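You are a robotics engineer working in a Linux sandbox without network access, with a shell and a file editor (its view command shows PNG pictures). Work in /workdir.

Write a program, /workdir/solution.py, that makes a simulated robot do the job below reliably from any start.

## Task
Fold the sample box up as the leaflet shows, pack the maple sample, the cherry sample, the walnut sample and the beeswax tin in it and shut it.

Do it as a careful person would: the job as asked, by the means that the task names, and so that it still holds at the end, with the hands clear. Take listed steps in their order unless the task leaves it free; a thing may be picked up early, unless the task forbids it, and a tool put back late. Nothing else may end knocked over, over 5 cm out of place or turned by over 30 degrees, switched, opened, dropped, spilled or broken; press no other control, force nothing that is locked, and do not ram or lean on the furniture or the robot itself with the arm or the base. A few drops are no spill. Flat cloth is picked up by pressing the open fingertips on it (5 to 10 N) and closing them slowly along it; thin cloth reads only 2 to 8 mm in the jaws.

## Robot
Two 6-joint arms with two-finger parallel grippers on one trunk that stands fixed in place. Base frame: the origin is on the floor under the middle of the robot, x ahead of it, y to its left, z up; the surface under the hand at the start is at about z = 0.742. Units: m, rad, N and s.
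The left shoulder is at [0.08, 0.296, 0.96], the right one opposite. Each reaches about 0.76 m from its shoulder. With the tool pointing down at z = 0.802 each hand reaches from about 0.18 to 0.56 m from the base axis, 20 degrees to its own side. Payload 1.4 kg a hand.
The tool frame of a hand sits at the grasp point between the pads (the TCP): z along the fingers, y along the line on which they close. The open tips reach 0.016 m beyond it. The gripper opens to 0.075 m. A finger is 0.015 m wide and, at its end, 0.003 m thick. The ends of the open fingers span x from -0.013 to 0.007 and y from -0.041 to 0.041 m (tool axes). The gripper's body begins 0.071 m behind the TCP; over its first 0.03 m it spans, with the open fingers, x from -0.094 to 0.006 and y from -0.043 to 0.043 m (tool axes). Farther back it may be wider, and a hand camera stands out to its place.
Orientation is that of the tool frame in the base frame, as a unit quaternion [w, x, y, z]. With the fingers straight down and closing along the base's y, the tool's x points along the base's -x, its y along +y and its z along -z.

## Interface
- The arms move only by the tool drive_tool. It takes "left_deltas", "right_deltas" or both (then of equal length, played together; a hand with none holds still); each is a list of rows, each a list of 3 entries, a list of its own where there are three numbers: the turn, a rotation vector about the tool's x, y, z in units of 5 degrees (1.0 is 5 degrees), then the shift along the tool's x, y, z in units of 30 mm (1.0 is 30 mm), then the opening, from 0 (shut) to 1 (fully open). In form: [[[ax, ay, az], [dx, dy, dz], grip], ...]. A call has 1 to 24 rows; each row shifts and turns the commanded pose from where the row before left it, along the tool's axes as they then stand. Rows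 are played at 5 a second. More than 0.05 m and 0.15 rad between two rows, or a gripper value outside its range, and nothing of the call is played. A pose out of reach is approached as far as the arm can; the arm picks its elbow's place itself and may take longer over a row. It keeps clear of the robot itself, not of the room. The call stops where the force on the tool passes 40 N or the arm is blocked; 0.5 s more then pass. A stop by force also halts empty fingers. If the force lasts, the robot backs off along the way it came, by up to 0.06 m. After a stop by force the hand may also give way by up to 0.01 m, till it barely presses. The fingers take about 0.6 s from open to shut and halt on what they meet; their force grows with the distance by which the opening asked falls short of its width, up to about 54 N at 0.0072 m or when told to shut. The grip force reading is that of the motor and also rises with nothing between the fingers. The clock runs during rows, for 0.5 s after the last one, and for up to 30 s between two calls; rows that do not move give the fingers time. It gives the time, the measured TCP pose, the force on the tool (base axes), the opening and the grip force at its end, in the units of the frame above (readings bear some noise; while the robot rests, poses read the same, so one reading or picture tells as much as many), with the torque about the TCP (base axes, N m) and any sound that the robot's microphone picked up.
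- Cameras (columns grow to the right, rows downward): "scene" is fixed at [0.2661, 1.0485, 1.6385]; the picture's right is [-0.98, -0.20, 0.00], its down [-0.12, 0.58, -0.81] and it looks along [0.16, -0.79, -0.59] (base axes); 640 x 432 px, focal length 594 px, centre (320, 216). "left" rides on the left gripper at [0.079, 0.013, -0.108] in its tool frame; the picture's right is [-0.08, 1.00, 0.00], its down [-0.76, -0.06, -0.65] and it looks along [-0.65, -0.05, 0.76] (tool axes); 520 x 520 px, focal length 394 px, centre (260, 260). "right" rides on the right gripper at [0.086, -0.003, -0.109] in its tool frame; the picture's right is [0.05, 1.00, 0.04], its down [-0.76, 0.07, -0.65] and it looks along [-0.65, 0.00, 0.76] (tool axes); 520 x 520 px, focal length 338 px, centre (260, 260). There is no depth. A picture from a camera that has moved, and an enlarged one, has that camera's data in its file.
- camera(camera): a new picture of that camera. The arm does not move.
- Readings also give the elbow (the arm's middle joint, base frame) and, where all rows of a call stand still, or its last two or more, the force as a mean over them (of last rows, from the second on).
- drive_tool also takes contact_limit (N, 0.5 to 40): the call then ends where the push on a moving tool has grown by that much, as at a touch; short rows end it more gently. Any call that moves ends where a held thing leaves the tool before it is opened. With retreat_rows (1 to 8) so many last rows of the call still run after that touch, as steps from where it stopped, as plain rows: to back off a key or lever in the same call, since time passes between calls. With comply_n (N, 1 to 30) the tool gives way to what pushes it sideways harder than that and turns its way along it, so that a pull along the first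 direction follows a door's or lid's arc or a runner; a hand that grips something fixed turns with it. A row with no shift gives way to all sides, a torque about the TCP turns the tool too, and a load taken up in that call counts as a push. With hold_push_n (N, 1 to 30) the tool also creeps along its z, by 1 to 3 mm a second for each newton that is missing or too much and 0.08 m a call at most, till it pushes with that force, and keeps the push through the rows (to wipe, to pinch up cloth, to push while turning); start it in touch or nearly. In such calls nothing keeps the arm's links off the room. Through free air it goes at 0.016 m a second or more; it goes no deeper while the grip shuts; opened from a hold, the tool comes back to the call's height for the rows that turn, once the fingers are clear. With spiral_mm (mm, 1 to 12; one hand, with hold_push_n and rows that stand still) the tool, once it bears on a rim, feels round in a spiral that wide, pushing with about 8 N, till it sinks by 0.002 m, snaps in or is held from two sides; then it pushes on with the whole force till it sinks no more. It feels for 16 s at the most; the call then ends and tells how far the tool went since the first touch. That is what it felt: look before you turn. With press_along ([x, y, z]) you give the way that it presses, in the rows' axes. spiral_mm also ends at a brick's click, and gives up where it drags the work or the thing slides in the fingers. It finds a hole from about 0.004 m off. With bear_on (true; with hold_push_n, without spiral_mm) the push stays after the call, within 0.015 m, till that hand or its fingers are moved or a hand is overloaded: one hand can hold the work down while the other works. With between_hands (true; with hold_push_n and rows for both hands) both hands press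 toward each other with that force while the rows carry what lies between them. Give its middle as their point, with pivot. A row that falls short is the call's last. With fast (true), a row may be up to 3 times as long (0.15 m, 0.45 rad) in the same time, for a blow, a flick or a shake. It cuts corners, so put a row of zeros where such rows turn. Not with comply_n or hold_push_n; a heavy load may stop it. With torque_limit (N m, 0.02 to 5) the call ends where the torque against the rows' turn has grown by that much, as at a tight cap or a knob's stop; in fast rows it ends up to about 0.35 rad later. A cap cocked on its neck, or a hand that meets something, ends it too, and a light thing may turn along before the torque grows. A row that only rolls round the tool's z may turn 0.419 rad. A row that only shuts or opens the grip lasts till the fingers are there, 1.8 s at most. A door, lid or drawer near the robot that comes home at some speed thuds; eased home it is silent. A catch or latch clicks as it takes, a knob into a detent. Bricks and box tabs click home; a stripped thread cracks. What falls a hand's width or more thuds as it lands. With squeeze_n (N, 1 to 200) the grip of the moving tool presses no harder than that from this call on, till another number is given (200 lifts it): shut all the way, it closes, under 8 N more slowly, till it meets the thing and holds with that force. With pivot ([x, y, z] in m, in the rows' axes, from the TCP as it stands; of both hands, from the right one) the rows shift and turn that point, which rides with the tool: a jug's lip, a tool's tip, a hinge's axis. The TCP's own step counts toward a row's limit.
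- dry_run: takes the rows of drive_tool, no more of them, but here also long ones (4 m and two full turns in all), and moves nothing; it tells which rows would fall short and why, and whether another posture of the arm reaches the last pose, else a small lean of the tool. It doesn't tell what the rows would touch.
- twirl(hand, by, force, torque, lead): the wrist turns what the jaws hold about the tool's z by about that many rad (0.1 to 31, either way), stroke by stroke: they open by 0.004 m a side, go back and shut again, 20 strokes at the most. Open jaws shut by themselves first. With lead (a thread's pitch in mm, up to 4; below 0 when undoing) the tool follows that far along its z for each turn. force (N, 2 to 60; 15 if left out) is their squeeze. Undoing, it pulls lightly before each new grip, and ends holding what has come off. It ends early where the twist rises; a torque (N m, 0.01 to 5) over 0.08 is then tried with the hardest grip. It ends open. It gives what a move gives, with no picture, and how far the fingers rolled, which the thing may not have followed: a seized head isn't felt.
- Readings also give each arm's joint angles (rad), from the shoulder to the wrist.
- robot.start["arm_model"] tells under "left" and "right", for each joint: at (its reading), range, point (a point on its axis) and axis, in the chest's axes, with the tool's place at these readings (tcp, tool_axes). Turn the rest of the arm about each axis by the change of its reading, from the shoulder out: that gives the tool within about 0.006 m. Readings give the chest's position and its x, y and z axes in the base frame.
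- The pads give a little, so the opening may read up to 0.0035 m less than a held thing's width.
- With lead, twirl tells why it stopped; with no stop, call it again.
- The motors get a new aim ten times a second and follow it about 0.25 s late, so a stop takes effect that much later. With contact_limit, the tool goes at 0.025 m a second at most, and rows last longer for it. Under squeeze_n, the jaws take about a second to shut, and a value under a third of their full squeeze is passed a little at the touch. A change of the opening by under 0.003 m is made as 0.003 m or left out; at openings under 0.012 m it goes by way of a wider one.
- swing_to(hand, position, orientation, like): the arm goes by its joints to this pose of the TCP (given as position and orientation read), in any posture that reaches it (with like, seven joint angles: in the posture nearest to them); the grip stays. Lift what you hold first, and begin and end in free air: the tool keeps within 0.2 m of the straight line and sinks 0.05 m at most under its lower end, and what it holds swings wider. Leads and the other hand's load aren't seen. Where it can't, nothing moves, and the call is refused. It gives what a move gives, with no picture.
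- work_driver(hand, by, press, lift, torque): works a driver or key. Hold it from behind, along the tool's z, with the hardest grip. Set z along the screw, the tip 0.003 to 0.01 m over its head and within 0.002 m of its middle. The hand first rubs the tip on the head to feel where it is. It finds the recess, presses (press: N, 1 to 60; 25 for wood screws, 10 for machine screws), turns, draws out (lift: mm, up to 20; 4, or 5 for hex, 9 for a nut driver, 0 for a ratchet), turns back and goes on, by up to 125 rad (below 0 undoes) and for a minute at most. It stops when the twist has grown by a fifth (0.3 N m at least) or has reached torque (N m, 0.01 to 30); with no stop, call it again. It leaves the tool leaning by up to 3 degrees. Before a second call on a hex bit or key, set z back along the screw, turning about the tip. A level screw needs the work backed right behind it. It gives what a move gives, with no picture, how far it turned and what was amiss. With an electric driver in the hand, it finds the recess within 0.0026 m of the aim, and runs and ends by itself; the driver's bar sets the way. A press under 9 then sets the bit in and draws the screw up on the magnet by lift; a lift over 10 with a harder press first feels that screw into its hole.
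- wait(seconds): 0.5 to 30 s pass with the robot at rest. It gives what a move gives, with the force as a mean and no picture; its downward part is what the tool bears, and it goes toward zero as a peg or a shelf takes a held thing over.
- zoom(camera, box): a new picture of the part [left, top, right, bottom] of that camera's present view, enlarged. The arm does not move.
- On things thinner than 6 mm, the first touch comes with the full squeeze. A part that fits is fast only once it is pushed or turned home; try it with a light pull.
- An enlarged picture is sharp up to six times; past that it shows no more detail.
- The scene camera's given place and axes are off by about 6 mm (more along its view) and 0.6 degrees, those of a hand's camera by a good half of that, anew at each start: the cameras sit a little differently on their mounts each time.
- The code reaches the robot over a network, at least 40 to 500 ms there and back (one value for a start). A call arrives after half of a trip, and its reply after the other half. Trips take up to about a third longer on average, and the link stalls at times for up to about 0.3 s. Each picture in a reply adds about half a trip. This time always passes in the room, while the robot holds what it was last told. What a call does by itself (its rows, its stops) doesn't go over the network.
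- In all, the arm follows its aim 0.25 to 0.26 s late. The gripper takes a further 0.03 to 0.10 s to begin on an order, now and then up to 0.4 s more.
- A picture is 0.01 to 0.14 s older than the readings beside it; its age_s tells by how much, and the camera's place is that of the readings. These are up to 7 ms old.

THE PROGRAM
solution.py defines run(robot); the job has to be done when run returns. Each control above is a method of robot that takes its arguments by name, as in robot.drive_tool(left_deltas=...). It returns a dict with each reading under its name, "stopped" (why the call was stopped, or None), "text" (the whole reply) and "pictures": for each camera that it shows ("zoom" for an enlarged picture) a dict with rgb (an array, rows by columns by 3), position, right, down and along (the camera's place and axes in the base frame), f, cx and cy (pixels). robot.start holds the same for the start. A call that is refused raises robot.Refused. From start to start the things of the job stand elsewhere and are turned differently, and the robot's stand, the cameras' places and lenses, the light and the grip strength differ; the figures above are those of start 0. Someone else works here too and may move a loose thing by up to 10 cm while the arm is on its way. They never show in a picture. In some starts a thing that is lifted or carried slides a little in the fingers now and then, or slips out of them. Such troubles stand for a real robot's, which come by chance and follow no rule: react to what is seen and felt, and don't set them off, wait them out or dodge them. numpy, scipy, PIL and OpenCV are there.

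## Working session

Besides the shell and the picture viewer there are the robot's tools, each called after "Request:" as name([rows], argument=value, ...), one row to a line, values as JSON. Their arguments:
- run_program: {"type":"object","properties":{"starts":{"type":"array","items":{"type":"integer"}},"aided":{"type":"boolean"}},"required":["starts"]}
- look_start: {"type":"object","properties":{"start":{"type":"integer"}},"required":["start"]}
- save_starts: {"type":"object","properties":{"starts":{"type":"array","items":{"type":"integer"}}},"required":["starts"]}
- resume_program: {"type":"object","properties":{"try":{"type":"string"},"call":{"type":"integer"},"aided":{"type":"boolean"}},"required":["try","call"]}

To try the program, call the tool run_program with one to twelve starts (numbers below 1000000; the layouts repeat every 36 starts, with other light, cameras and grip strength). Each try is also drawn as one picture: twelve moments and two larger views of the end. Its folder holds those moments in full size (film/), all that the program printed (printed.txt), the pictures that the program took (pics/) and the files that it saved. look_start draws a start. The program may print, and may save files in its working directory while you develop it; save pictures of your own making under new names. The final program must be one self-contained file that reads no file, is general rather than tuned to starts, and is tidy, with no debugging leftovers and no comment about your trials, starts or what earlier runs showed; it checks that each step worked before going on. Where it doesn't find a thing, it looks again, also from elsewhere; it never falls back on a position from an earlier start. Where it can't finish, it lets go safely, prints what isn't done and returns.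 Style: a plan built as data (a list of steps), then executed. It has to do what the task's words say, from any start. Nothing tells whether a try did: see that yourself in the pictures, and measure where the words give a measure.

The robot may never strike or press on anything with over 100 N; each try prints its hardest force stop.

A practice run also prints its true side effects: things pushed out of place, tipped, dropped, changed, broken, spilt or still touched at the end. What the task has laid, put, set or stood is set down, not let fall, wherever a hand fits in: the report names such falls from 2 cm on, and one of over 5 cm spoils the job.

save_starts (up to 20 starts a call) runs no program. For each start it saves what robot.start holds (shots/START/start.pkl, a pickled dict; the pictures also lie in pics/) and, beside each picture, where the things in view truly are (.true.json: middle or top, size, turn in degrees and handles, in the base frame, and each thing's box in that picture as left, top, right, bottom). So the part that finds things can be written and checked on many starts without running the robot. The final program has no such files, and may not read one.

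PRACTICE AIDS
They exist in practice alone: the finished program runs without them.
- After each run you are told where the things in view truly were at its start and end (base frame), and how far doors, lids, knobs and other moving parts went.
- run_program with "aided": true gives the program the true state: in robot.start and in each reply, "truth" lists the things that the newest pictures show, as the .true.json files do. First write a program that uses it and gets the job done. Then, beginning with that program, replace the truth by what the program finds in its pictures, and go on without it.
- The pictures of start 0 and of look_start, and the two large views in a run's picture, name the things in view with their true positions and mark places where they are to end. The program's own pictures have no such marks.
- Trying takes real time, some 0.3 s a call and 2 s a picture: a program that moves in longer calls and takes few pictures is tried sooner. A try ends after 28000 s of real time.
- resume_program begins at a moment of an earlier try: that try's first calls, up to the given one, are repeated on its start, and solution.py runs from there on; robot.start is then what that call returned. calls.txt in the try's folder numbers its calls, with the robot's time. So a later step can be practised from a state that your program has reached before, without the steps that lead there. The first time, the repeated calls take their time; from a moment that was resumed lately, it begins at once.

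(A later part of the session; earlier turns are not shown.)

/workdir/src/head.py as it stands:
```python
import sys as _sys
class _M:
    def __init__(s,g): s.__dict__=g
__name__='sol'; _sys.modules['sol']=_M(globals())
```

```bash
cd /workdir && cat src/carton.py src/survey.py
```

```text
# ---------------------------------------------------------------- the box

def both_halves(*corners):
    return [(-u, v) for u, v in corners[::-1]] + list(corners)


# The blank in mm; u across, v toward the lid. Name: (parent, point on the crease, way out from it, outline).
MIDDLE_PANELS = {
    "base": (None, (0, 0), (0, 1), both_halves((96.5, -81.5), (96.5, 81.5))),
    "front wall": ("base", (0, -81.5), (0, -1), both_halves((98, -132.5), (98, -81.5))),
    "wall top": ("front wall", (0, -132.5), (0, -1), both_halves((93.5, -139.5), (93.5, -132.5))),
    "inner wall": ("wall top", (0, -139.5), (0, -1), both_halves((91, -187.3), (93.5, -139.5))),
    "back wall": ("base", (0, 81.5), (0, 1), both_halves((96.7, 81.5), (96.7, 132.5))),
    "lid": ("back wall", (0, 132.5), (0, 1), both_halves((92, 132.5), (92, 285.5))),
    "flap": ("lid", (0, 285.5), (0, 1), both_halves((87.5, 285.5), (76, 328)))}
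PAIRED_PANELS = {
    "side": ("base", (96.5, 0), (1, 0), [(96.5, -78), (147.5, -78), (147.5, 78), (96.5, 78)]),
    "front ear": ("side", (96.5, -78), (0, -1), [(99.5, -78), (99.5, -137), (135.5, -137), (145.5, -117), (145.5, -78)]),
    "back ear": ("side", (96.5, 78), (0, 1), [(99.5, 78), (99.5, 137), (135.5, 137), (145.5, 117), (145.5, 78)]),
    "wing": ("lid", (92, 209), (1, 0),
             [(92, 138.5), (103, 142), (115, 151.5), (126, 167), (135, 186), (135, 262), (92, 278.7)])}


class Panel:
    """A stiff piece of the blank, in the flat blank's frame."""

    def __init__(self, parent, crease, out, outline, mirror=1):
        self.parent = parent
        self.crease, self.out = vec(mirror * crease[0], crease[1], 0) / 1000, vec(mirror * out[0], out[1], 0)
        self.axis = np.cross(self.out, EZ)
        self.corners = np.array([(mirror * u, v, 0) for u, v in outline]) / 1000
        self.length = np.max((self.corners - self.crease) @ self.out)
        normals, levels, marks, ways = [EZ, -EZ], [CARD / 2] * 2, [], []
        for a, b in zip(self.corners, np.roll(self.corners, -1, axis=0)):
            normal = unit(np.cross(b - a, EZ))
            normals.append(normal * np.sign(normal @ (a - self.corners.mean(axis=0))))
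            levels.append(normals[-1] @ a)
            count = int(np.linalg.norm(b - a) / 0.0065)
            for share in (np.arange(count) + 0.5) / count:
                marks += [a + (b - a) * share + face * CARD / 2 * EZ for face in (1, -1)]
                ways += [unit(b - a)] * 2
        self.normals, self.levels, self.marks, self.ways = map(np.array, (normals, levels, marks, ways))


class Carton:
    """The box: where its base lies and how far each crease is bent, in degrees."""

    def __init__(self, place):
        self.place = place
        self.near = 1 if place[0, 0] < 0 else -1
        self.panels = {name: Panel(*shape) for name, shape in MIDDLE_PANELS.items()}
        for word, mirror in (("near", self.near), ("far", -self.near)):
            for name, (parent, *shape) in PAIRED_PANELS.items():
                self.panels[f"{word} {name}"] = Panel(f"{word} side" if parent == "side" else parent, *shape, mirror)
        self.angles = dict.fromkeys(self.panels, 0.0)
        self.locked = set()

    def way(self, nearer, lidward, up):
        return self.place[:3, :3] @ vec(self.near * nearer, lidward, up)

    def at(self, nearer, lidward, up):
        """A point given in mm from the middle of the base."""
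        return self.place[:3, 3] + self.way(nearer, lidward, up) / 1000

    def measure(self, point):
        """The reverse of at."""
        return apply(inverse(self.place), point) * (1000 * self.near, 1000, 1000)

    def frames(self, changes=None):
        angles, frames = {**self.angles, **(changes or {})}, {None: self.place}
        for name, panel in self.panels.items():
            frames[name] = frames[panel.parent] @ about(panel.crease, turn(panel.axis, angles[name]))
        return frames

    def carried_by(self, name):
        names = [name]
        for other, panel in self.panels.items():
            if panel.parent in names:
                names.append(other)
        return names

    def solids(self):
        frames = self.frames()
        return [apply(frames[name], panel.corners) for name, panel in self.panels.items()]

    def corners(self):
        return np.vstack(self.solids())

    def blocks(self, changes=None, but=()):
        frames = self.frames(changes)
        return [Block(frames[name], panel.corners.min(axis=0) - CARD / 2 * EZ, panel.corners.max(axis=0) + CARD / 2 * EZ)
                for name, panel in self.panels.items() if name not in but]

    def trace(self, frames, eye, rays):
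        """For each ray, the depth at which it meets the card, and what it meets: 2 a face, 1 a cut edge, 0 nothing."""
        depth, kind = np.full(len(rays), 9.0), np.zeros(len(rays), int)
        for name, panel in self.panels.items():
            slope = rays @ frames[name][:3, :3] @ panel.normals.T + 1e-12
            reach = (panel.levels - panel.normals @ apply(inverse(frames[name]), eye)) / slope
            entries = np.where(slope < 0, reach, -9.0)
            entry = entries.max(axis=1)
            hit = (entry > 0) & (entry < np.where(slope > 0, reach, 9.0).min(axis=1)) & (entry < depth)
            depth[hit], kind[hit] = entry[hit], 1 + (entries[hit].argmax(axis=1) < 2)
        return depth, kind

    def edges(self, view, frames, names):
        """The visible marks on these panels' edges: panel, point, pixel, ways along and across, brighter side."""
        owners = np.concatenate([[name] * len(self.panels[name].marks) for name in names])
        points = np.vstack([apply(frames[name], self.panels[name].marks) for name in names])
        ways = np.vstack([self.panels[name].ways @ frames[name][:3, :3].T for name in names])
        pixels, depth = view.pixels(points), apply(inverse(view.place), points)[:, 2]
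        along = view.pixels(points + 0.001 * ways) - pixels
        keep = view.shows(pixels) & (depth > 0.03) & (np.linalg.norm(along, axis=1) * depth > 3e-4 * view.f)
        owners, points, pixels, depth, along = (part[keep] for part in (owners, points, pixels, depth, along))
        across = along[:, ::-1] * (1, -1) / np.linalg.norm(along, axis=1, keepdims=True)
        (depth_a, kind_a), (depth_b, kind_b) = (
            self.trace(frames, view.place[:3, 3], view.rays(pixels + side * across)) for side in (-0.7, 0.7))
        keep = (np.minimum(depth_a, depth_b) > depth - 0.004) & ((kind_a != kind_b) | (np.abs(depth_a - depth_b) > 0.012))
        return [part[keep] for part in (owners, points, pixels, along, across, np.sign(kind_a - kind_b))]

    def contrast(self, view, edges, offsets):
        """How much each mark looks like its edge at these offsets (pixels) across it."""
        _, _, pixels, along, across, sign = edges
        steps = np.concatenate([offsets - 1, offsets + 1])
        line = pixels[:, None] + across[:, None] * steps[:, None]
        before, after = np.split(sum(sample(view.brown, line + along[:, None] * run) for run in range(-3, 4)) / 7, 2, axis=1)
        change = (before - after) / (before + after + 20)
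        return np.where(sign[:, None] == 0, np.abs(change), change * sign[:, None])

    def search(self, views, name, candidates, panels):
        """Sets a crease to the angle at which the pictures bear out these panels' edges best."""
        scores = -0.002 * np.abs(candidates - self.angles[name])
        for k, angle in enumerate(candidates):
            for view in views:
                edges = self.edges(view, self.frames({name: angle}), panels)
                if len(edges[0]):
                    contrast = self.contrast(view, edges, np.arange(-2.0, 2.1)).max(axis=1)
                    scores[k] += np.sum(np.clip(contrast, 0, 0.11) - 0.065)
        self.angles[name] = float(candidates[np.argmax(np.convolve(np.pad(scores, 1, "edge"), [0.5, 1, 0.5], "valid"))])

    def shift(self, views, names, reach):
        """Moves the model over the table to where the pictures' card-coloured parts are."""
        frames, middle = self.frames(), self.at(0, 40, 0)
        steps, angles = np.arange(-reach, reach + 1e-6, 0.003), np.arange(-round(330 * reach), round(330 * reach) + 1)
        moves = np.array([(x, y, 0) for x in steps for y in steps])
        scores = -0.1 * np.abs(angles)[:, None] - 40 * np.linalg.norm(moves, axis=1)
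        for view in views:
            _, points, pixels, _, across, _ = self.edges(view, frames, names)
            inward = across * 0.006 * view.f / apply(inverse(view.place), points)[:, 2:]
            ahead, behind = (self.trace(frames, view.place[:3, 3], view.rays(pixels + k * inward))[1] > 0 for k in (1, -1))
            inward, points = (inward * np.where(ahead, 1, -1)[:, None])[ahead != behind], points[ahead != behind]
            card = np.clip(view.warmth, -0.04, 0.14)
            for k, angle in enumerate(angles if len(points) else ()):
                pixels = view.pixels(apply(about(middle, turn(EZ, angle)), points) + moves[:, None])
                fit = sum(sample(card, pixels + run * inward) - sample(card, pixels - run * inward) for run in (0.4, 1))
                scores[k] += np.sum(np.where(view.shows(pixels), fit, 0.2), axis=1)
        k, move = np.unravel_index(scores.argmax(), scores.shape)
        self.place = pose(None, moves[move]) @ about(middle, turn(EZ, angles[k])) @ self.place

    def track(self, views, unsure, reach):
        """Finds the box again; unsure gives the span of angles in which to look for the creases that were worked."""
        sure = [name for name in self.panels if not any(name in self.carried_by(other) for other in unsure)]
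        self.shift(views, sure, reach)
        self.refine(views, sure, (), (0.008, 0.005, 0.003, 0.002))
        for k, (name, (low, high)) in enumerate(unsure.items()):
            later = [moved for other in list(unsure)[k + 1:] for moved in self.carried_by(other)]
            self.search(views, name, np.arange(low, high + 1, 1.5), [moved for moved in self.carried_by(name) if moved not in later])
        return self.refine(views, list(self.panels), unsure, (0.004, 0.003, 0.002, 0.0015))

    def refine(self, views, names, unsure, searches):
        """Fits place and angles to the edges. Tells for each panel how many marks fit and how many were looked for."""
        creases = list(self.panels)[1:]
        loose = [4 if name in unsure else 0.001 if name in self.locked else 0.3 if max(abs(self.angles[name]), self.angles[self.panels[name].parent]) < 1 else 0.8
                 for name in creases]
        spread = np.concatenate([[0.01, 0.01, 0.05], np.radians(loose)] + [
            np.repeat((0.004, 0.003) if view.camera == "scene" else (0.001, 0.005), 3) for view in views])
        total = np.zeros(len(spread))
        for search in searches:
            frames, rows, gaps, tally = self.frames(), [np.diag(1 / spread)], [-total / spread], {}
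            for k, view in enumerate(views):
                edges = owners, points, pixels, _, across, _ = self.edges(view, frames, names)
                if not len(owners):
                    continue
                scale = view.f / apply(inverse(view.place), points)[:, 2]
                window = np.maximum(search * scale, 2.0)
                offsets = np.arange(-np.ceil(window.max()), np.ceil(window.max()) + 0.1, 0.25)
                contrast = self.contrast(view, edges, offsets) * np.maximum(1 - 0.5 * (offsets / window[:, None]) ** 4, 0)
                gap, noise = offsets[contrast.argmax(axis=1)], np.maximum(0.0006 * scale, 0.7)
                weight = np.clip(contrast.max(axis=1) / 0.06 - 0.5, 0, 1) / (1 + (2 * gap / window) ** 2) / noise
                motions = [EX + 0 * points, EY + 0 * points, np.cross(EZ, points - self.place[:3, 3])]
                for name in creases:
                    panel, T = self.panels[name], frames[name]
                    motions.append(np.cross(T[:3, :3] @ panel.axis, points - apply(T, panel.crease))
                                   * np.isin(owners, self.carried_by(name))[:, None])
                for other in range(len(views)):
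                    motions += [-(other == k) * (axis + 0 * points) for axis in np.eye(3)]
                    motions += [-(other == k) * np.cross(axis, points - view.place[:3, 3]) for axis in np.eye(3)]
                slopes = np.sum((view.pixels(points + 1e-5 * np.array(motions)) - pixels) * across, axis=2).T * 1e5
                rows.append(slopes * weight[:, None])
                gaps.append(gap * weight)
                fits = (contrast.max(axis=1) > 0.05) & (np.abs(gap) < 1.7 * noise)
                for name in self.panels:
                    tally[name] = tally.get(name, 0) + vec(fits[owners == name].sum(), np.sum(owners == name))
            step = np.linalg.lstsq(np.vstack(rows), np.concatenate(gaps), rcond=None)[0]
            total += step
            self.place = pose(rot(EZ * step[2]) @ self.place[:3, :3], self.place[:3, 3] + (*step[:2], 0))
            for name, change in zip(creases, step[3:]):
                self.angles[name] += np.degrees(change)
            for view, change in zip(views, step[3 + len(creases):].reshape(-1, 6)):
                view.place = pose(rot(change[3:]) @ view.place[:3, :3], view.place[:3, 3] + change[:3])
        return {name: tally.get(name, vec(0, 0)) for name in self.panels}

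    # ------------------------------------------------------------ learning the arms' errors and the table

    def overview(self, hands, jitter=0.0):
        """Pictures of the whole table from high above."""
        views = []
        for hand in hands:
            self.set_gap(hand, 0.075)
            for q in OVERVIEW:
                self.travel(hand, q + jitter * vec(-1, 0, 0, 0, -0.5, 2))
                views.append(self.rig.look(hand))
            self.park(hand)
        return views + [self.rig.look_scene(GROUND[30:190:10, 25:380:10].reshape(-1, 3) + self.table * EZ)]

    def find_blank(self, views):
        """The rough pose of the flat blank; learns the cameras' tints from it."""
        blank, _ = match_blank(views, self.table, (0.45, 0), 0.3, range(0, 360, 4))
        around = GROUND[cv2.dilate(cells_within(apply(blank, outline_samples()[0])), disc(0.12)) > 0] + self.table * EZ
        for camera in self.rig.tints:
            own = [view for view in views if view.camera == camera]
            for view in own:
                view.balance(USUAL_TINT)
            warmth = np.concatenate([sample(view.warmth, view.pixels(around))[view.shows(view.pixels(around))] for view in own])
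            if len(warmth) > 2000 and np.ptp(np.percentile(warmth, (15, 80))) > 0.15:
                self.rig.tints[camera] = np.percentile(warmth, (15, 80))
            for view in own:
                view.balance(self.rig.tints[camera])
        ways_round = [blank, blank @ about(vec(0, 0.06, 0), turn(EZ, 180))]
        return max(ways_round, key=lambda guess: sum(match_near(view, guess)[1] for view in views))

    def survey_postures(self, hand, blank, count):
        """Postures, as unlike each other and the earlier ones as may be, from which a hand sees much of the blank."""
        arm, random = self.rig.arms[hand], np.random.default_rng(1)
        points, other = apply(blank, outline_samples()[0]), Balls(self.rig.balls(other_hand(hand)))
        view = View(self.rig.robot.start["pictures"][hand], hand)
        view.hide_solids(gripper_solids(0), 6, arm.mount)
        found = []
        for _ in range(12000):
            q = random.uniform((-0.5, -0.2, 0.35, -0.2, 0.7, -1.9), (1.4, 1.45, 2.4, 1.5, 2.4, 1.9))
            T = arm.chain.forward(q)
            if not 0.08 < T[2, 3] - self.table < 0.18 or np.linalg.norm(T[:2, 3] - points.mean(axis=0)[:2]) > 0.28:
                continue
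            seen = points[view.shows(view.pixels(points, T @ arm.mount))]
            if len(seen) > 170 and np.linalg.svd(seen - seen.mean(axis=0), compute_uv=False)[1] > 0.07 * len(seen) ** 0.5:
                balls = arm_balls(arm, q, 0)
                if (min(thing.clearance(balls) for thing in TRUNK) > 0.01
                        and min(thing.clearance(balls) for thing in self.low_things()[:1] + [self.tabletop, other]) > 0.06):
                    found.append(q)
        earlier = [arm.aim] + [view.joints for view, *_ in self.survey.sightings if view.camera == hand]
        rest, order = [], [arm.aim]
        for _ in range(min(count, len(found))):
            rest.append(found[np.argmax(cdist(found, earlier + rest, w=vec(3, 3, 2, 2, 3, 0.5)).min(axis=1))])
        while rest:
            order.append(rest.pop(np.argmin(cdist(rest, order[-1:]))))
        print('candidates', len(found)) #D
        return order[1:]

    def sight(self, views):
        """Adds pictures of the flat blank to the survey."""
        for view in views:
            blank = self.survey.blanks[-1]
            found = fit_blank(view, match_near(view, blank)[0])
            if found:
                d = difference(blank, view.place @ found[0]); print(view.camera[0], (d[:3]*1000).round(), np.degrees(d[3:]), end='; ') #D
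                self.survey.add(view, found)
            else: print('no', view.camera[0], end='; ') #D
        self.survey.solve()
        self.table = self.survey.blanks[-1][2, 3] - CARD / 2

    def tour(self, hand, count):
        self.set_gap(hand, 0)
        for q in self.survey_postures(hand, self.survey.blanks[-1], count):
            self.travel(hand, q, [floor(self.table + 0.035)])
            self.sight([self.rig.look(hand)])
        self.park(hand)

    def sight_fingertips(self, hand):
        """Adds to the survey where a hand's camera sees the fingertips, against the blank."""
        arm = self.rig.arms[hand]
        for lidward, height in ((0.05, 0.085), (0.15, 0.085), (0, 0.11), (0.1, 0.11)):
            point = apply(self.survey.blanks[-1], (0, lidward, 0))
            sight = unit(TIP - arm.mount[:3, 3])
            options = [(cost, [tip_at(R, point + R @ sight * height / (R @ sight)[2])], None)
                       for cost, R in self.leanings(hand, point) if (R @ sight)[2] < -0.4]
            self.travel(hand, self.choose(hand, options, 0.075, avoid=[self.tabletop])[0][0], [floor(self.table + 0.035)])
            self.set_gap(hand, 0.075)
            opened = self.rig.look(hand)
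            self.set_gap(hand, 0)
            shut = self.rig.look(hand)
            tips = find_fingertips(opened, shut, arm.mount)
            if tips is not None:
                self.survey.fingertips[hand] = (opened.without_picture(), opened.gap - shut.gap, tips)
                self.sight([shut])
                return
        raise Failure(f"the {hand} camera doesn't see the fingertips")

    def map_table(self, views):
        for view in views:
            view.place = self.survey.place_of(view)
        self.tabletop = Tabletop(views, self.table, self.survey.blanks[-1])

    def look_around(self):
        """Finds the blank, learns from it where the arms and cameras truly are, and finds the things to pack."""
        views = []
        for hand in sorted(HANDS, key=lambda hand: -abs(self.rig.tool(hand)[1, 3])):
            self.park(hand)
        for jitter in (0, 0.15, 0.3):
            views += self.overview(HANDS, jitter)
            self.survey = Survey(self.rig, self.find_blank(views))
            self.sight(views)
            if len(self.survey.sightings) > 2:
                break
        else:
            raise Failure("the blank isn't found")
        self.map_table(views)
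        for hand in HANDS:
            self.sight_fingertips(hand)
            self.tour(hand, 5)
        self.carton = Carton(self.survey.blanks[-1])
        self.map_table(views)
        for jitter in (0.2, 0.35, None):
            if self.name_items(views):
                return
            if jitter:
                views += self.overview(HANDS, jitter)
        raise Failure("not all things to pack are found")

    def items_in(self, views):
        """The things that these pictures show on the table, the best seen first."""
        found = []
        for view in views:
            view.hide_solids(self.carton.solids(), 2)
            found += spot_items(view, self.table)
        distinct = []
        for item in sorted(found, key=lambda item: -item.quality):
            if self.tabletop.room(item.place[None, :3, 3]) > 0 and all(item.distance(other) > 0.035 for other in distinct):
                distinct.append(item)
        return distinct

    def name_items(self, views):
        """Tells the things to pack apart, if all of them are seen."""
        found = self.items_in(views)
        samples, tins = ([item for item in found if item.is_round == kind] for kind in (False, True))
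        if len(samples) < 3 or not tins:
            return False
        maple = max(samples[:3], key=lambda item: item.colour[1])
        walnut, cherry = sorted((item for item in samples[:3] if item is not maple), key=lambda item: item.colour[0])
        self.items = dict(zip((*SAMPLES, TIN), (maple, cherry, walnut, tins[0])))
        return True

    def recalibrate(self):
        self.survey.blanks.append(self.carton.place)
        for hand in HANDS:
            self.park(hand)
        self.sight([self.rig.look_scene(self.carton.corners())])
        for hand in HANDS:
            self.tour(hand, 7)
        self.carton.place = self.survey.blanks[-1]
```

```bash
cd /workdir && cat src/dev.py; cat exp/a1.py; cat mk out outs; ls exp; cat tools/lib.py
```

```text
import copy, pickle, time, os, traceback
np.set_printoptions(precision=1,suppress=True,linewidth=200)
class Spy:
    """Logs every call."""
    def __init__(s,robot):
        s.robot=robot; s.start=robot.start; s.Refused=robot.Refused; s.log=[]; s.n=0; s.tag=''; s.last=robot.start; s.truth={}; s.job=None
    def __getattr__(s,name):
        f=getattr(s.robot,name)
        def call(**kw):
            s.n+=1
            r=f(**kw)
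            if 'clock' in r:
                if r.get('truth'): s.truth={t['name'].replace('sample box ',''):t for t in r['truth']}
                s.last=r; s.log.append(dict(kind='move',n=s.n,tag=s.tag,grip={h:a.grip for h,a in s.job.rig.arms.items()} if s.job else None,load={h:a.load for h,a in s.job.rig.arms.items()} if s.job else None,sent={h:a.sent.copy() for h,a in s.job.rig.arms.items()} if s.job else None,aim={h:a.aim.copy() for h,a in s.job.rig.arms.items()} if s.job else None,r={k:v for k,v in r.items() if k not in('pictures','truth')}))
                extra=[l for l in r['text'].split('\n') if not l.startswith(('left_','right_','clock','chest','left joints','right joints','stops so far'))]
                if extra: print('   [%d]'%s.n,' | '.join(extra)[:300])
            for k,p in (r.get('pictures') or {}).items():
                if r.get('truth'): s.truth={t['name'].replace('sample box ',''):t for t in r['truth']}
                s.log.append(dict(kind='pic',n=s.n,cam=kw.get('camera',k),tag=s.tag,pic=p,truth=s.truth,r={k:v for k,v in s.last.items() if k not in('pictures','truth')}))
            return r
        return call
def angles(spy):
    T=spy.truth; b=T.get('sample box')
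    return ' '.join('%s=%g'%(''.join(w[0] for w in n.split()) if n!='lid' else 'lid',t['now']) for n,t in sorted(T.items()) if 'now' in t and abs(t['now'])>1.5)+(' box %s %s tilt %s'%(b['centre'],b['yaw'],b['tilt']) if b else '')
def checkpoint(job,name):
    spy=job.rig.robot; job.rig.robot=None
    pickle.dump((job,spy.n,spy.start),open('ck_%s.pkl'%name,'wb')); job.rig.robot=spy
    print('CHECKPOINT',name,'call',spy.n,'clock',spy.last['clock'])
def restore(spy,path,later=None):
    import glob
    job,n,start=pickle.load(open(glob.glob('/workdir/runs/'+path.replace('/','*/ck_')+'.pkl')[0],'rb'))
    job.rig.robot=spy; job.rig.reply=spy.start if 'clock' in spy.start else job.rig.reply; spy.last=job.rig.reply; spy.start=start; spy.n=n; spy.job=job
    for k,v in Job(type('R',(),dict(start=start))).__dict__.items(): job.__dict__.setdefault(k,v)
    if job.carton: job.carton.__dict__.setdefault('locked',set())
    if later:
        r,n=later.split(':'); spy.n=int(n); e=[e for e in pickle.load(open(glob.glob('/workdir/runs/'+r+'*/log.pkl')[0],'rb'))['log'] if e['kind']=='move' and e['n']<=int(n)][-1]
        job.rig.reply=spy.last=e['r']
        for h,a in job.rig.arms.items(): a.sent=e['sent'][h]; a.aim=e['aim'][h]; a.grip=e.get('grip',{}).get(h,min(1,e['r'][h+'_finger_gap']/.075)); a.load=e.get('load',{}).get(h,np.zeros(6))
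    return job
def run(robot):
    spy=Spy(robot)
    try: main(spy)
    except Exception: traceback.print_exc(file=_sys.stdout)
    finally:
        pickle.dump(dict(start=spy.start,log=spy.log),open('log.pkl','wb'))
        print(' '*2400)


def tname(c,n):
    n=n.replace('near','right' if c.near>0 else 'left').replace('far','left' if c.near>0 else 'right')
    return n.replace('wing','lid wing').replace('flap','lid flap')
def short(n): return ''.join(w[0] for w in n.split()) if ' ' in n and 'wing' not in n else n.replace('ear ','').replace('ar ','')
def report(job,views,before,unsure,reach,tally):
    spy=job.rig.robot; c=job.carton; T={}
    for e in [e for e in spy.log if e['kind']=='pic'][-len(views):]: T.update(e['truth'])
    spy.log.append(dict(kind='watch',n=spy.n,before=before,after=copy.deepcopy(c),places=[v.place for v in views],hidden=[np.packbits(v.hidden) for v in views],unsure=unsure,reach=reach,truth=T))
    out=[]
    for n,a in c.angles.items():
        t=T.get(tname(c,n),{}).get('now')
        if n in (unsure or {}) or (t is not None and abs(t-a)>3): out.append('%s=%.0f(%s)[%d/%d]'%(short(n),a,t,*tally[n]))
    d=difference(before[0].place,c.place); b=T.get('sample box')
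    print('  [%d] watch'%spy.n,' '.join(out),'fit %d/%d'%tuple(sum(tally.values())),'moved',(d[:2]*1000).round(),'%.1f'%np.degrees(d[5]),*(('err',((c.place[:3,3]-b['centre'])*1000).round(),'tilt',b['tilt']) if b else ()))
def peek(job,cam='scene',tag=''):
    spy=job.rig.robot; spy.tag=tag
    if cam=='scene': c=job.carton.corners(); job.rig.look_scene(np.vstack([c,c+0.05*EZ]))
    else: spy.camera(camera=cam)
    spy.tag=''; print(f'  [{spy.n}] {tag}:',angles(spy))
def mm(job,p): return (apply(inverse(job.carton.place),p)*1000*(job.carton.near,1,1)).round(1)
def dirn(job,f): return (job.carton.place[:3,:3].T@f*(job.carton.near,1,1)).round(1)
def s1(job,h,tip=None,tag=''):
    rig=job.rig; tip=TIP if tip is None else tip
    print('   ',tag,h[0],'aim',mm(job,apply(rig.aim(h),tip)),'is',mm(job,apply(rig.tool(h),tip)),'F',dirn(job,rig.reply[h+'_force']),'push',dirn(job,rig.push(h,tip)),'g%.1f'%(rig.gap(h)*1000))
def true_angle(job,n): return job.rig.robot.truth.get(tname(job.carton,n),{}).get('now')
def items_err(job):
    T={}
    for e in job.rig.robot.log:
        if e['kind']=='pic': T.update(e['truth'])
    print('  items',*['%s %s'%(n[:2],((i.place[:2,3]-T[n]['centre'][:2])*1000).round()) for n,i in job.items.items() if n in T],'box',((job.carton.place[:3,3]-T['sample box']['centre'])*1000).round() if T else '')
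def main(spy):
    job=spy.job=Job(spy); job.look_around(); items_err(job); checkpoint(job,'cal')
    job.clear_bench(); checkpoint(job,'clear')
#!/bin/bash
cd /workdir/src; cat head.py $(cat ORDER) dev.py ../exp/$1.py > ../solution.py; date; [ -n "$2" ] && python3 ../tools/dry.py $3
true
#!/bin/bash
date; d=$(ls -d /workdir/runs/* | sort -V | tail -1); echo $d; cut -c1-${2:-220} $d/printed.txt | head -n -1 | tail -${1:-80}
#!/bin/bash
# outs REGEX [width] : grep over all starts of the last run
date; n=$(ls /workdir/runs | sort -V | tail -1 | cut -d_ -f1); for d in /workdir/runs/${n}_*; do echo "== $d"; grep -E "$1" $d/printed.txt | cut -c1-${2:-200}; done
a1.py
a2.py
a3.py
a4.py
a5.py
e1.py
e2.py
e3.py
e4.py
e5.py
e6.py
e7.py
e8.py
import pickle,glob,json,time,sys
_name=__name__; exec(open('/workdir/src/head.py').read())
_src=''.join(open(f'/workdir/src/{_f}').read() for _f in open('/workdir/src/ORDER').read().split()); open('/tmp/all.py','w').write(_src); exec(compile(_src,'/tmp/all.py','exec'))
sys.modules['sol']=sys.modules['__main__']
np.set_printoptions(precision=2,suppress=True,linewidth=200)
def truth_of(s):
    T={}
    for c in ['scene','left','right']:
        for t in json.load(open(f'/workdir/shots/{s}/pics/000_{c}.true.json'))['things']: T[t['name']]=t
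    return T
class Fake:
    def __init__(s,start): s.start=start
def start_of(s): return pickle.load(open(f'/workdir/shots/{s}/start.pkl','rb'))
class Kinematic:
    """Stand-in robot: perfect tracking, no pictures."""
    Refused=RuntimeError
    def __init__(s,start,last=None):
        s.start=start; s.r=dict(last or start); s.ch={h:Chain(start,h) for h in HANDS}; s.T={h:read_pose(s.r,h) for h in HANDS}; s.q={h:read_joints(s.r,h) for h in HANDS}; s.trace=[]
    def drive_tool(s,**kw):
        r=dict(s.r); n=0
        for h in HANDS:
            for a,d,g in kw.get(h+'_deltas',[]):
                a=np.radians(5)*np.array(a); d=0.03*np.array(d); assert np.linalg.norm(a)<=0.15 and np.linalg.norm(d)<=0.05,(a,d)
                s.T[h]=s.T[h]@pose(rot(a),d); s.q[h],e=s.ch[h].solve(s.T[h],s.q[h]); r[h+'_finger_gap']=g*0.075
                n=len(kw[h+'_deltas'])
            r[h+'_position']=s.T[h][:3,3]; r[h+'_orientation']=np.roll(Rotation.from_matrix(s.T[h][:3,:3]).as_quat(),1); r[h+'_joint angles']=np.insert(s.q[h],2,0); r[h+'_mean force']=[0,0,0]
        r['clock']+=n*0.2+0.8; s.r=r; return r
from PIL import Image, ImageDraw
def tname(c,n):
    n=n.replace('near','right' if c.near>0 else 'left').replace('far','left' if c.near>0 else 'right')
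    return n.replace('wing','lid wing').replace('flap','lid flap')
def overlay(c,v,sc=1.0,txt=''):
    im=Image.fromarray(v.rgb.astype(np.uint8)); im=im.resize((int(im.width*sc),int(im.height*sc)),Image.LANCZOS); d=ImageDraw.Draw(im)
    e=c.edges(v,c.frames(),c.panels)
    for p,s in zip((e[2]+.5)*sc-.5,e[5]): d.rectangle([p[0]-.5,p[1]-.5,p[0]+.6,p[1]+.6],fill=(0,255,0) if s else (0,255,255))
    d.text((3,3),txt,fill='yellow'); return im
def montage(ims,cols,path='/tmp/m.png'):
    w=max(i.width for i in ims);h=max(i.height for i in ims); M=Image.new('RGB',(w*cols,h*((len(ims)+cols-1)//cols)))
    for k,i in enumerate(ims): M.paste(i,((k%cols)*w,(k//cols)*h))
    M.save(path)
import copy
def rundir(r): return sorted(glob.glob('/workdir/runs/%s*'%('' if r=='last' else r)),key=lambda p:int(p.split('/')[-1].split('_')[0]))[-1]
def load_log(r): return pickle.load(open(rundir(r)+'/log.pkl','rb'))['log']
def load_job(p): r,n=p.split('/'); j,n,st=pickle.load(open(rundir(r)+'/ck_%s.pkl'%n,'rb')); j.rig.robot=Fake(st); j.__dict__.update({**Job(Fake(st)).__dict__,**j.__dict__}); return j
def mm(job,p): return (apply(inverse(job.carton.place),p)*1000*(job.carton.near,1,1)).round(1)
def dirn(job,f): return (job.carton.place[:3,:3].T@f*(job.carton.near,1,1)).round(1)
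def explain(job,hand,poses,gap=0.0,but=(),avoid=(),fingers=6):
    arm=job.rig.arms[hand]; ps=job.postures(hand,poses)
    if ps is None: return 'out of reach'
    B=[arm_balls(arm,q,gap) for q in ps]; names=['table']+[n for n in job.carton.panels if n not in but]+list(job.items)
    low={n:min(t.clearance(b[fingers:]) for b in B) for n,t in zip(names,job.low_things(but))}; n=min(low,key=low.get)
    return 'lim %.1f high %.0f avoid %.0f low %s %.0f q3 %.0f'%(min(min(np.min((q-arm.chain.low)/SAFE_FROM_LOW),np.min((arm.chain.high-q)/SAFE_FROM_HIGH)) for q in ps),1000*min(t.clearance(b) for t in TRUNK+job.leaflet for b in B),1000*min([t.clearance(b) for t in avoid for b in B]+[1]),n,1000*low[n],np.degrees(min(q[2] for q in ps)))
```

```bash
cd /workdir && cat src/see.py; cat exp/a2.py exp/a3.py exp/a4.py; ls runs | tail -30
```

```text
# ---------------------------------------------------------------- pictures

def camera_pose(picture):
    axes = np.array([picture["right"], picture["down"], picture["along"]], float).T
    return pose(Rotation.from_matrix(axes).as_matrix(), picture["position"])


def nudged(T, step):
    """The pose shifted and turned in its own axes."""
    return T @ pose(rot(step[3:6]), step[:3])


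def sample(image, pixels):
    """Values of an image at places (column, row); the border repeats outside."""
    flat = np.asarray(pixels, np.float32).reshape(-1, pixels.shape[-2] if pixels.ndim > 2 else 1, 2)
    values = cv2.remap(image, flat[..., 0], flat[..., 1], cv2.INTER_CUBIC, borderMode=cv2.BORDER_REPLICATE)
    return values.reshape(pixels.shape[:-1] + image.shape[2:])


USUAL_TINT = (-0.14, 0.24)


class View:
    """A picture with the place it was taken from."""

    def __init__(self, picture, camera, place=None, tint=USUAL_TINT):
        self.camera = camera
        self.rgb = np.asarray(picture["rgb"], np.float32)
        self.f = picture["f"]
        self.centre = vec(picture["cx"] - 0.5, picture["cy"] - 0.5)
        self.size = vec(*self.rgb.shape[1::-1])
        self.given = camera_pose(picture)
        self.place = self.given if place is None else place
        self.smooth = cv2.GaussianBlur(self.rgb, (0, 0), 0.7)
        red, blue = self.smooth[..., 0], self.smooth[..., 2]
        self.red = np.ascontiguousarray(red)
        self.brown = np.maximum(red - 0.5 * blue, 0)
        self.hidden = np.zeros(red.shape, np.uint8)
        self.balance(tint)

    def balance(self, tint):
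        """Reckons the pixels' warmth, given that of the table and of the card in this camera."""
        red, blue = self.smooth[..., 0], self.smooth[..., 2]
        share = ((red - blue) / (red + blue + 20) - tint[0]) / (tint[1] - tint[0])
        self.warmth = (USUAL_TINT[0] + share * (USUAL_TINT[1] - USUAL_TINT[0])).astype(np.float32)

    def without_picture(self):
        bare = copy.copy(self)
        bare.rgb = bare.smooth = bare.red = bare.brown = bare.warmth = bare.hidden = None
        return bare

    def pixels(self, points, place=None):
        local = apply(inverse(self.place if place is None else place), points)
        return local[..., :2] / np.maximum(local[..., 2:], 1e-3) * self.f + self.centre

    def shows(self, pixels):
        """Whether these places are in the picture and not behind the robot."""
        within = np.all((pixels > 2) & (pixels < self.size - 3), axis=-1)
        at = np.clip(np.round(pixels), 0, self.size - 1).astype(int)
        return within & (self.hidden[at[..., 1], at[..., 0]] == 0)

    def hide(self, balls):
        """Marks what these balls (x, y, z, radius) cover."""
        depths = apply(inverse(self.place), balls[:, :3])[:, 2]
        for pixel, depth, radius in zip(self.pixels(balls[:, :3]), depths, balls[:, 3]):
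            slant = np.linalg.norm(self.rays(pixel))
            if depth > radius and slant < 2:
                cv2.circle(self.hidden, np.round(pixel).astype(int), int(self.f * radius / depth * slant) + 3, 1, -1)

    def hide_solids(self, solids, margin, place=None):
        """Marks what these convex solids, given by their corners, cover, and so many pixels around."""
        for corners in solids:
            hull = np.clip(cv2.convexHull(self.pixels(corners, place).astype(np.float32)), -5000, 5000).astype(np.int32)
            cv2.fillConvexPoly(self.hidden, hull, 1)
            cv2.polylines(self.hidden, [hull], True, 1, 2 * margin)

    def rays(self, pixels):
        flat = (np.asarray(pixels, float) - self.centre) / self.f
        return np.concatenate([flat, np.ones_like(flat[..., :1])], -1) @ self.place[:3, :3].T

    def on_level(self, pixels, height):
        rays = self.rays(pixels)
        return self.place[:3, 3] + rays * (height - self.place[2, 3]) / rays[..., 2:]


def gripper_solids(gap):
    """Corner points (tool frame) of convex solids that cover a gripper."""
    def slab(z, x_from, x_to, y_from, y_to):
        return [(x, y, z) for x in (x_from, x_to) for y in (y_from, y_to)]
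    half = gap / 2
    end = slab(0.016, -0.006, 0.005, half, half + 0.003)
    middle = slab(-0.012, -0.021, 0.007, half, half + 0.008)
    root = slab(-0.065, -0.075, 0.008, half, half + 0.026)
    solids = [np.array(part) * (1, side, 1) for side in (1, -1) for part in (end + middle, middle + root)]
    wide = max(0.046, half + 0.028)
    solids.append(np.array(slab(-0.060, -0.096, 0.008, -wide, wide) + slab(-0.095, -0.096, 0.008, -wide, wide)))
    return solids


def find_fingertips(opened, shut, camera_on_tool):
    """Where the outer edges of the fingers end in a picture with open and one with shut jaws."""
    found = []
    for view, behind, y, sides in ((opened, shut, -0.039, [-1]), (opened, shut, 0.039, [1]),
                                   (shut, opened, 0.0, [-1, 1])):
        across, down = np.meshgrid(np.arange(-0.016, 0.016, 1e-4), np.arange(-0.012, 0.024, 1e-4))
        points = vec(0.005, y, 0.016) + across[..., None] * EY + down[..., None] * vec(-0.84, 0, -0.54)
        pixels = view.pixels(points, camera_on_tool)
        front, back = sample(view.smooth, pixels), sample(behind.smooth, pixels)
        change = cv2.GaussianBlur(np.linalg.norm(front - back, axis=2), (0, 0), 2)
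        level = np.percentile(change[200:260], 85)
        if level < 25:
            return None
        _, labels = cv2.connectedComponents((change > level / 2).astype(np.uint8))
        finger = labels == labels[300, np.argmax(cv2.blur(change, (61, 1))[300])]
        top = np.argmax(finger.any(axis=1))
        if not 20 < top < 220:
            return None
        for side in sides:
            ends = [np.nonzero(row)[0][-1 if side > 0 else 0] for row in finger[top + 15:top + 46]]
            found.append(pixels[top + 30, int(round(np.mean(ends)))])
    return np.array(found)


HALF_OUTLINE = np.array([
    (0, -187.3), (35, -187.3), (38, -190.3), (68, -190.3), (71, -187.3), (91, -187.3), (93.5, -139.5),
    (93.5, -132.5), (99.5, -132.5), (99.5, -137), (135.5, -137), (145.5, -117), (145.5, -78), (147.5, -78),
    (147.5, 78), (145.5, 78), (145.5, 117), (135.5, 137), (99.5, 137), (92, 138.5), (103, 142), (115, 151.5),
    (126, 167), (135, 186), (135, 262), (92, 278.7), (92, 285.5), (87.5, 285.5), (76, 328), (0, 328)]) / 1000
OUTLINE = np.vstack([HALF_OUTLINE, HALF_OUTLINE[::-1] * (-1, 1)])
CARD = 0.003


def outline_samples():
    points, normals = [], []
    for a, b in zip(OUTLINE[:-1], OUTLINE[1:]):
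        length = np.linalg.norm(b - a)
        for run in np.arange(0.003, length - 0.002, 0.003) if length > 0.015 else ():
            way = (b - a) / length
            points.append([*(a + way * run), CARD / 2])
            normals.append([way[1], -way[0], 0])
    return np.array(points), np.array(normals)


def match_blank(views, level, middle, reach, headings):
    """The pose of the flat blank that best fits the colours around a place, and how well (0 to 1)."""
    cell, radius = 0.004, 0.34
    steps = np.arange(-reach - radius, reach + radius, cell)
    x, y = np.meshgrid(middle[0] + steps, middle[1] + steps)
    ground = np.stack([x, y, np.full_like(x, level)], -1)
    evidence = np.zeros(x.shape, np.float32)
    for view in views:
        pixels = view.pixels(ground)
        warmth = sample(view.warmth, pixels)
        evidence += view.shows(pixels) * ((warmth > 0.09) * 1.0 - (warmth < 0.01))
    evidence = np.clip(evidence, -1, 1)
    size, centre = int(2 * radius / cell), vec(0, 0.07)
    best = (-1.0, None)
    for heading in headings:
        R = turn(EZ, heading)
        inside = np.zeros((size, size), np.uint8)
        cv2.fillPoly(inside, [np.round(((OUTLINE - centre) @ R[:2, :2].T + radius) / cell).astype(np.int32)], 1)
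        disc = cv2.getStructuringElement(cv2.MORPH_ELLIPSE, (13, 13))
        template = (2.0 * inside - cv2.dilate(inside, disc) - 0.7 * cv2.erode(inside, disc)).astype(np.float32)
        _, score, _, corner = cv2.minMaxLoc(cv2.matchTemplate(evidence, template, cv2.TM_CCORR))
        score /= np.abs(template).sum()
        if score > best[0]:
            place = ground[corner[1], corner[0]] + (radius, radius, 0) - R[:, :2] @ centre
            best = (score, pose(R, place))
    return best[1], best[0]


def match_near(view, blank):
    heading = np.degrees(np.arctan2(blank[1, 0], blank[0, 0]))
    return match_blank([view], blank[2, 3], apply(blank, (0, 0.07, 0)), 0.07, heading + np.arange(-12, 13, 2))


def fit_blank(view, guess, searches=(0.016, 0.010, 0.005, 0.003, 0.003)):
    """The flat blank's pose in the camera's frame, with its covariance, from the outline."""
    points, normals = outline_samples()
    index, B = np.arange(len(points)), guess
    for search in searches:
        offsets = np.linspace(-search, search, 49)
        pixels = view.pixels(apply(B, points[:, None] + normals[:, None] * offsets[:, None]))
        profile = sample(view.red if search < 0.004 else view.warmth, pixels)
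        at = np.argmin(cv2.blur(np.gradient(profile, axis=1), (5, 1)), axis=1)
        seen = pixels[index, at]
        outer, inner = (view.pixels(apply(B, points + normals * (offsets[at] + d)[:, None])) for d in (0.007, -0.004))
        warm_out, warm_in = sample(view.warmth, outer), sample(view.warmth, inner)
        good = (view.shows(outer) & view.shows(inner) & (warm_in - warm_out > 0.16) & (warm_out < 0.03)
                & (at > 2) & (at < 46))
        if good.sum() < 60:
            return None
        along = view.pixels(apply(B, points + 1e-3 * np.cross(EZ, normals))) - view.pixels(apply(B, points))
        across = (along[:, ::-1] * (1, -1) / np.linalg.norm(along, axis=1)[:, None])[good]

        def misses(step):
            gaps = seen[good] - view.pixels(apply(nudged(B, step), points[good]))
            return np.concatenate([(gaps * across).sum(axis=1), step * vec(1, 1, 1, 0.3, 0.3, 0.3) * 2e4 * search])
        fit = least_squares(misses, np.zeros(6), loss="cauchy", f_scale=150 * search)
        B = nudged(B, fit.x)
    if np.sum(np.abs(fit.fun[:-6]) < 0.7) < max(60, 0.7 * good.sum()):
        return None
    return inverse(view.place) @ B, 0.5 * np.linalg.inv(fit.jac[:-6].T @ fit.jac[:-6] + np.eye(6))
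def main(spy):
    job=restore(spy,'036/cal')
    job.slide_blank(pose(turn(EZ,180),(0.40,0.07,job.carton.place[2,3]))); checkpoint(job,'slid')
    job.recalibrate(); checkpoint(job,'ready')
    job.fold('front','near side',(0,-30),[(0,40),(-40,60),(0,110)],145); checkpoint(job,'ns')
    job.fold('front','far side',(0,-40),[(0,40),(20,60),(0,110)],145); checkpoint(job,'fs')
def main(spy):
    job=restore(spy,'037/ready')
    job.fold('front','near side',(0,-40),[(0,40),(-40,60),(0,70),(-70,70)],143,75); checkpoint(job,'ns')
    job.fold('front','far side',(0,-40),[(0,40),(20,60),(50,70)],143,75); checkpoint(job,'fs')
def main(spy):
    job=restore(spy,'039/fs'); job.carton.angles['near side']=81
    job.tuck('front','far front ear',[(0,60),(0,110),(0,160),(0,210)]); checkpoint(job,'ffe')
    job.tuck('front','near front ear',[(0,60),(0,110),(0,160),(0,210)]); checkpoint(job,'nfe')
    job.roll_front(); checkpoint(job,'rolled')
056_start12
057_start12
058_start12
059_start12
060_start12
061_start12
062_start12
063_start12
064_start12
065_start12
066_start12
067_start12
068_start12
069_start12
070_start12
072_start36
072_start39
072_start42
072_start43
072_start45
072_start46
072_start53
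072_start55
072_start57
072_start60
072_start62
072_start69
073_start39
073_start43
073_start55
```

View /workdir/start0/pics/000_scene.png

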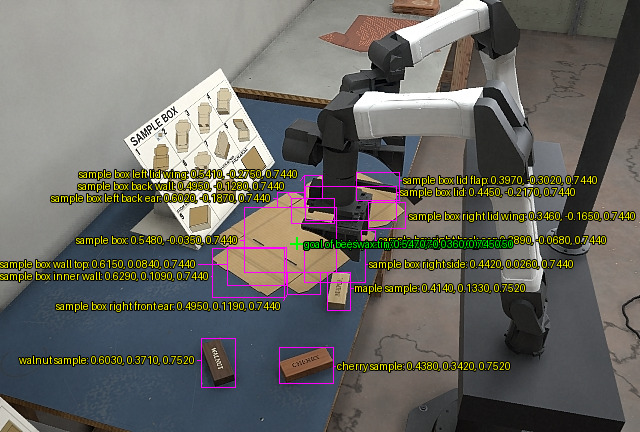

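```bash
cd /workdir && cut -c1-260 runs/073_start55/printed.txt | tail -22 | head -21; echo; cut -c1-200 runs/073_start39/printed.txt | tail -40 | head -30; ls /tmp/g.py; cat tools/show.py
```

```text
    seen cherry sample [-2.3  1.4] 0.18 91.0
   [64] stopped in row 5 (left hand): the force on the tool passed its limit at 40 N (the readings are from after the stop); the commanded pose is now the measured one
Traceback (most recent call last):
  File "solution.py", line 2016, in run
    try: main(spy)
         ~~~~^^^^^
  File "solution.py", line 2055, in main
    job.clear_bench(); checkpoint(job,'clear')
    ~~~~~~~~~~~~~~~^^
  File "solution.py", line 1968, in clear_bench
    hand, grasp, place = self.take(name, spots)
                         ~~~~~~~~~^^^^^^^^^^^^^
  File "solution.py", line 1884, in take
    rig.move({hand: [Goal(raised(T, 0.03), opening=wide), Goal(T)]}, speed=0.08)
    ~~~~~~~~^^^^^^^^^^^^^^^^^^^^^^^^^^^^^^^^^^^^^^^^^^^^^^^^^^^^^^^^^^^^^^^^^^^^
  File "solution.py", line 561, in move
    self.play({hand: path[1:] + [path[-1]] * rest for hand, path in paths.items()}, **options)
    ~~~~~~~~~^^^^^^^^^^^^^^^^^^^^^^^^^^^^^^^^^^^^^^^^^^^^^^^^^^^^^^^^^^^^^^^^^^^^^^^^^^^^^^^^^
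  File "solution.py", line 533, in play
    raise Halt("an arm was stopped on its way")
sol.Halt: an arm was stopped on its way

  staged maple sample [332. 432.]
   choose left cost 62 room 1.00 z [ 34.1   2.  -94. ] q [11. 39. 89. 28. 94. 10.] min q3 71
    seen cherry sample [-1.2  0.3] 0.33 99.0
    took cherry sample gap 40.1 [-2.   0.   4.4]
    put l aim [-95.3 704.7   1.4] is [-93.9 704.6   6.5] F [ 2.1 -0.5  7. ] push [-1.9  0.2 -5.1] g39.8
  staged cherry sample [344. 504.]
   choose right cost 54 room 1.00 z [ 43.3 -25.  -86.6] q [-25.  42.  90.  17.  92.   5.] min q3 68
    seen beeswax tin [ 2.8 -2.8] 0.23 49.0
    took beeswax tin gap 47.3 [-0.3  0.   5.8]
    put r aim [ 210.6 -121.4    5. ] is [ 211.7 -121.1    3.9] F [-0.8 -0.6  0.9] push [0.3 0.3 1.4] g47.3
  staged beeswax tin [ 320. -376.]
   choose left cost 148 room 0.17 z [ 64.9 -40.8 -64.3] q [  6.  59.  75.  -5.  69. -21.] min q3 36
   choose left cost 26 room 1.00 z [ 33.3  -7.6 -94. ] q [ 9. 44. 58. 54. 88. -7.] min q3 58
    seen walnut sample [-1.1  1.1] 0.08 98.0
   choose left cost 146 room 0.17 z [ 65.3 -40.1 -64.3] q [  7.  58.  76.  -5.  70. -20.] min q3 38
   choose left cost 25 room 1.00 z [ 33.4  -7.6 -94. ] q [ 9. 44. 59. 53. 88. -7.] min q3 59
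    seen walnut sample [-0.   0.7] 0.04 98.0
   choose left cost 145 room 0.17 z [ 65.6 -39.6 -64.3] q [  7.  58.  76.  -6.  70. -20.] min q3 38
   choose left cost 25 room 1.00 z [ 33.4  -7.6 -94. ] q [ 9. 44. 59. 53. 88. -7.] min q3 59
    seen walnut sample [-0.1  0. ] 0.03 98.0
   choose left cost 145 room 0.17 z [ 65.6 -39.6 -64.3] q [  7.  58.  76.  -6.  70. -20.] min q3 38
   choose left cost 25 room 1.00 z [ 33.4  -7.6 -94. ] q [ 9. 44. 59. 53. 88. -7.] min q3 59
    seen walnut sample [-0.3  0.2] 0.03 98.0
   choose left cost 144 room 0.17 z [ 65.6 -39.6 -64.3] q [  7.  58.  76.  -6.  70. -20.] min q3 39
   choose left cost 25 room 1.00 z [ 33.4  -7.5 -94. ] q [ 9. 44. 59. 53. 88. -7.] min q3 59
    seen walnut sample [-1.  -0.3] 0.04 98.0
Traceback (most recent call last):
  File "solution.py", line 2016, in run
    try: main(spy)
         ~~~~^^^^^
/tmp/g.py
import sys,pickle,glob,re
from PIL import Image, ImageDraw
# usage: show.py run tagregex cols scale [slice]
run=sorted(glob.glob(f'/workdir/runs/{sys.argv[1]}*'))[-1] if sys.argv[1]!='last' else sorted(glob.glob('/workdir/runs/*'),key=lambda p:int(p.split('/')[-1].split('_')[0]))[-1]
_a=sys.argv; exec(open('/workdir/tools/lib.py').read())
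L=pickle.load(open(run+'/log.pkl','rb'))['log']
P=[e for e in L if e['kind']=='pic']
sel=[(i,e) for i,e in enumerate(P) if re.search(sys.argv[2],e['cam']+':'+e['tag'])]
if len(sys.argv)>5: sel=eval('sel['+sys.argv[5]+']')
cols=int(sys.argv[3]);sc=float(sys.argv[4])
ims=[Image.fromarray(e['pic']['rgb']) for i,e in sel]
ims=[i.resize((int(i.width*sc),int(i.height*sc)),Image.LANCZOS) for i in ims]
w=max(i.width for i in ims);h=max(i.height for i in ims)
M=Image.new('RGB',(w*cols,h*((len(ims)+cols-1)//cols)));d=ImageDraw.Draw(M)
for k,i in enumerate(ims):
    M.paste(i,((k%cols)*w,(k//cols)*h)); d.text(((k%cols)*w+3,(k//cols)*h+3),f"{sel[k][0]} {sel[k][1]['tag']}",fill=(255,255,0))
M.save('/tmp/m.png'); print(run,len(ims),M.size)
```

```bash
cd /workdir && cp /tmp/g.py tools/stage.py; cat tools/stage.py; cat > /tmp/a.py <<'E'
exec(open('tools/lib.py').read())
L=pickle.load(open('runs/073_start55/log.pkl','rb'))['log']
for e in L:
    if e['n']>=61:
        if e['kind']=='move': print(e['n'],np.array(e['r']['left_position'])*1000,e['r']['left_force'],e['r']['left_finger_gap'],e['sent']['left'][:3,3]*1000, np.degrees(e['r']['left_joint angles']))
        elif e['kind']=='pic': print(e['n'],{k:(v.get('centre'),v.get('yaw')) for k,v in e['truth'].items() if 'sample' in k})
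E
python3 /tmp/a.py; ls runs/073_start55 runs/073_start55/film; tail -5 runs/073_start55/calls.txt | cut -c1-300
```

```text
exec(open('/workdir/tools/over.py').read().split('tiles=[]')[0])
tiles=[]
for d in sorted(glob.glob('/workdir/runs/072*')):
    f='/tmp/job_%s.pkl'%d[-2:]
    D=pickle.load(open(d+'/log.pkl','rb')); job=Job(Fake(D['start'])); _p=print; print=lambda *a,**k:0
    views=replay_views(job,D,11)
    job.survey=Survey(job.rig,job.find_blank(views)); job.sight(views); job.map_table(views); job.carton=Carton(job.survey.blanks[-1]); job.name_items(views)
    im=np.zeros(GROUND.shape,np.uint8); im[job.tabletop.from_rim>0]=(60,90,130); im[job.tabletop.from_leaflet<0]=255; im[cells_within(job.carton.corners())>0]=(120,90,50)
    im[cells_within(apply(job.workplace(FRONT_WORK),outline_samples()[0]))>0]=(200,150,80)
    for i in job.items.values(): im[cells_within(i.corners())>0]=(255,0,0)
    log=[]
    def take(name,places):
        for _ in range(4):
            h=job.hand_for(name)
            try:
                ps,g,pl=job.plan_carry(h,name,places); log.append('%s lean %.0f q3 %.0f'%(name[:2],np.degrees(np.arcsin(g[2,0])),np.degrees(min(q[2] for q in ps)))); return h,g,pl
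            except Failure:
                job.draw_closer(h,name); log.append('DRAG '+name[:2]); im[cells_within(job.items[name].corners())>0]=(255,0,255)
        raise Failure('x')
    def put(h,n,g,pl,sp): job.items[n].place=pl; im[cells_within(job.items[n].corners())>0]=(0,255,0)
    job.take=take; job.put=put; job.travel=job.set_gap=job.find_item=job.rig.move=lambda *a,**k:0; t0=time.time()
    try: job.clear_bench()
    except Failure as e: log.append('FAIL %s'%e)
    print=_p; print(d[-2:],'x %.3f'%job.workplace(0)[0,3],'%.0fs'%(time.time()-t0),log)
    tiles.append(Image.fromarray(im[::-1,::-1]))
montage(tiles,4)
61 [ 206.   344.3 1003.6] [-0.4, 0.5, -0.8] 0.0751 [ 205.77  344.99 1004.59] [-17.07 -40.11   0.   125.88  68.93  89.9    0.17]
62 [294.5 258.5 811.4] [0.2, 1.1, 1.0] 0.0751 [294.1  257.52 809.48] [ 19.08   5.61   0.   140.37  33.12  87.72 -88.52]
63 {'sample box': ([0.365, -0.087, 0.733], 173.0), 'maple sample': ([0.531, 0.121, 0.74], 163.0), 'cherry sample': ([0.289, 0.231, 0.74], 69.0), 'walnut sample': ([0.573, 0.2, 0.74], -39.0)}
64 [280.7 230.7 763.4] [-1.5, -0.2, 0.0] 0.0591 [278.89 230.34 749.76] [ 26.53  15.7    0.   143.93  19.82  87.61 -80.9 ]
runs/073_start55:
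calls.txt
ck_cal.pkl
film
film.png
log.pkl
pics
printed.txt
solution.py

runs/073_start55/film:
00_0s.png
01_16s.png
02_24s.png
03_36s.png
04_51s.png
05_57s.png
06_71s.png
07_79s.png
08_99s.png
09_117s.png
10_124s.png
11_131s.png
60 117.0 s drive_tool
61 123.8 s drive_tool
62 128.3 s drive_tool
63 128.5 s camera
64 130.5 s drive_tool
```

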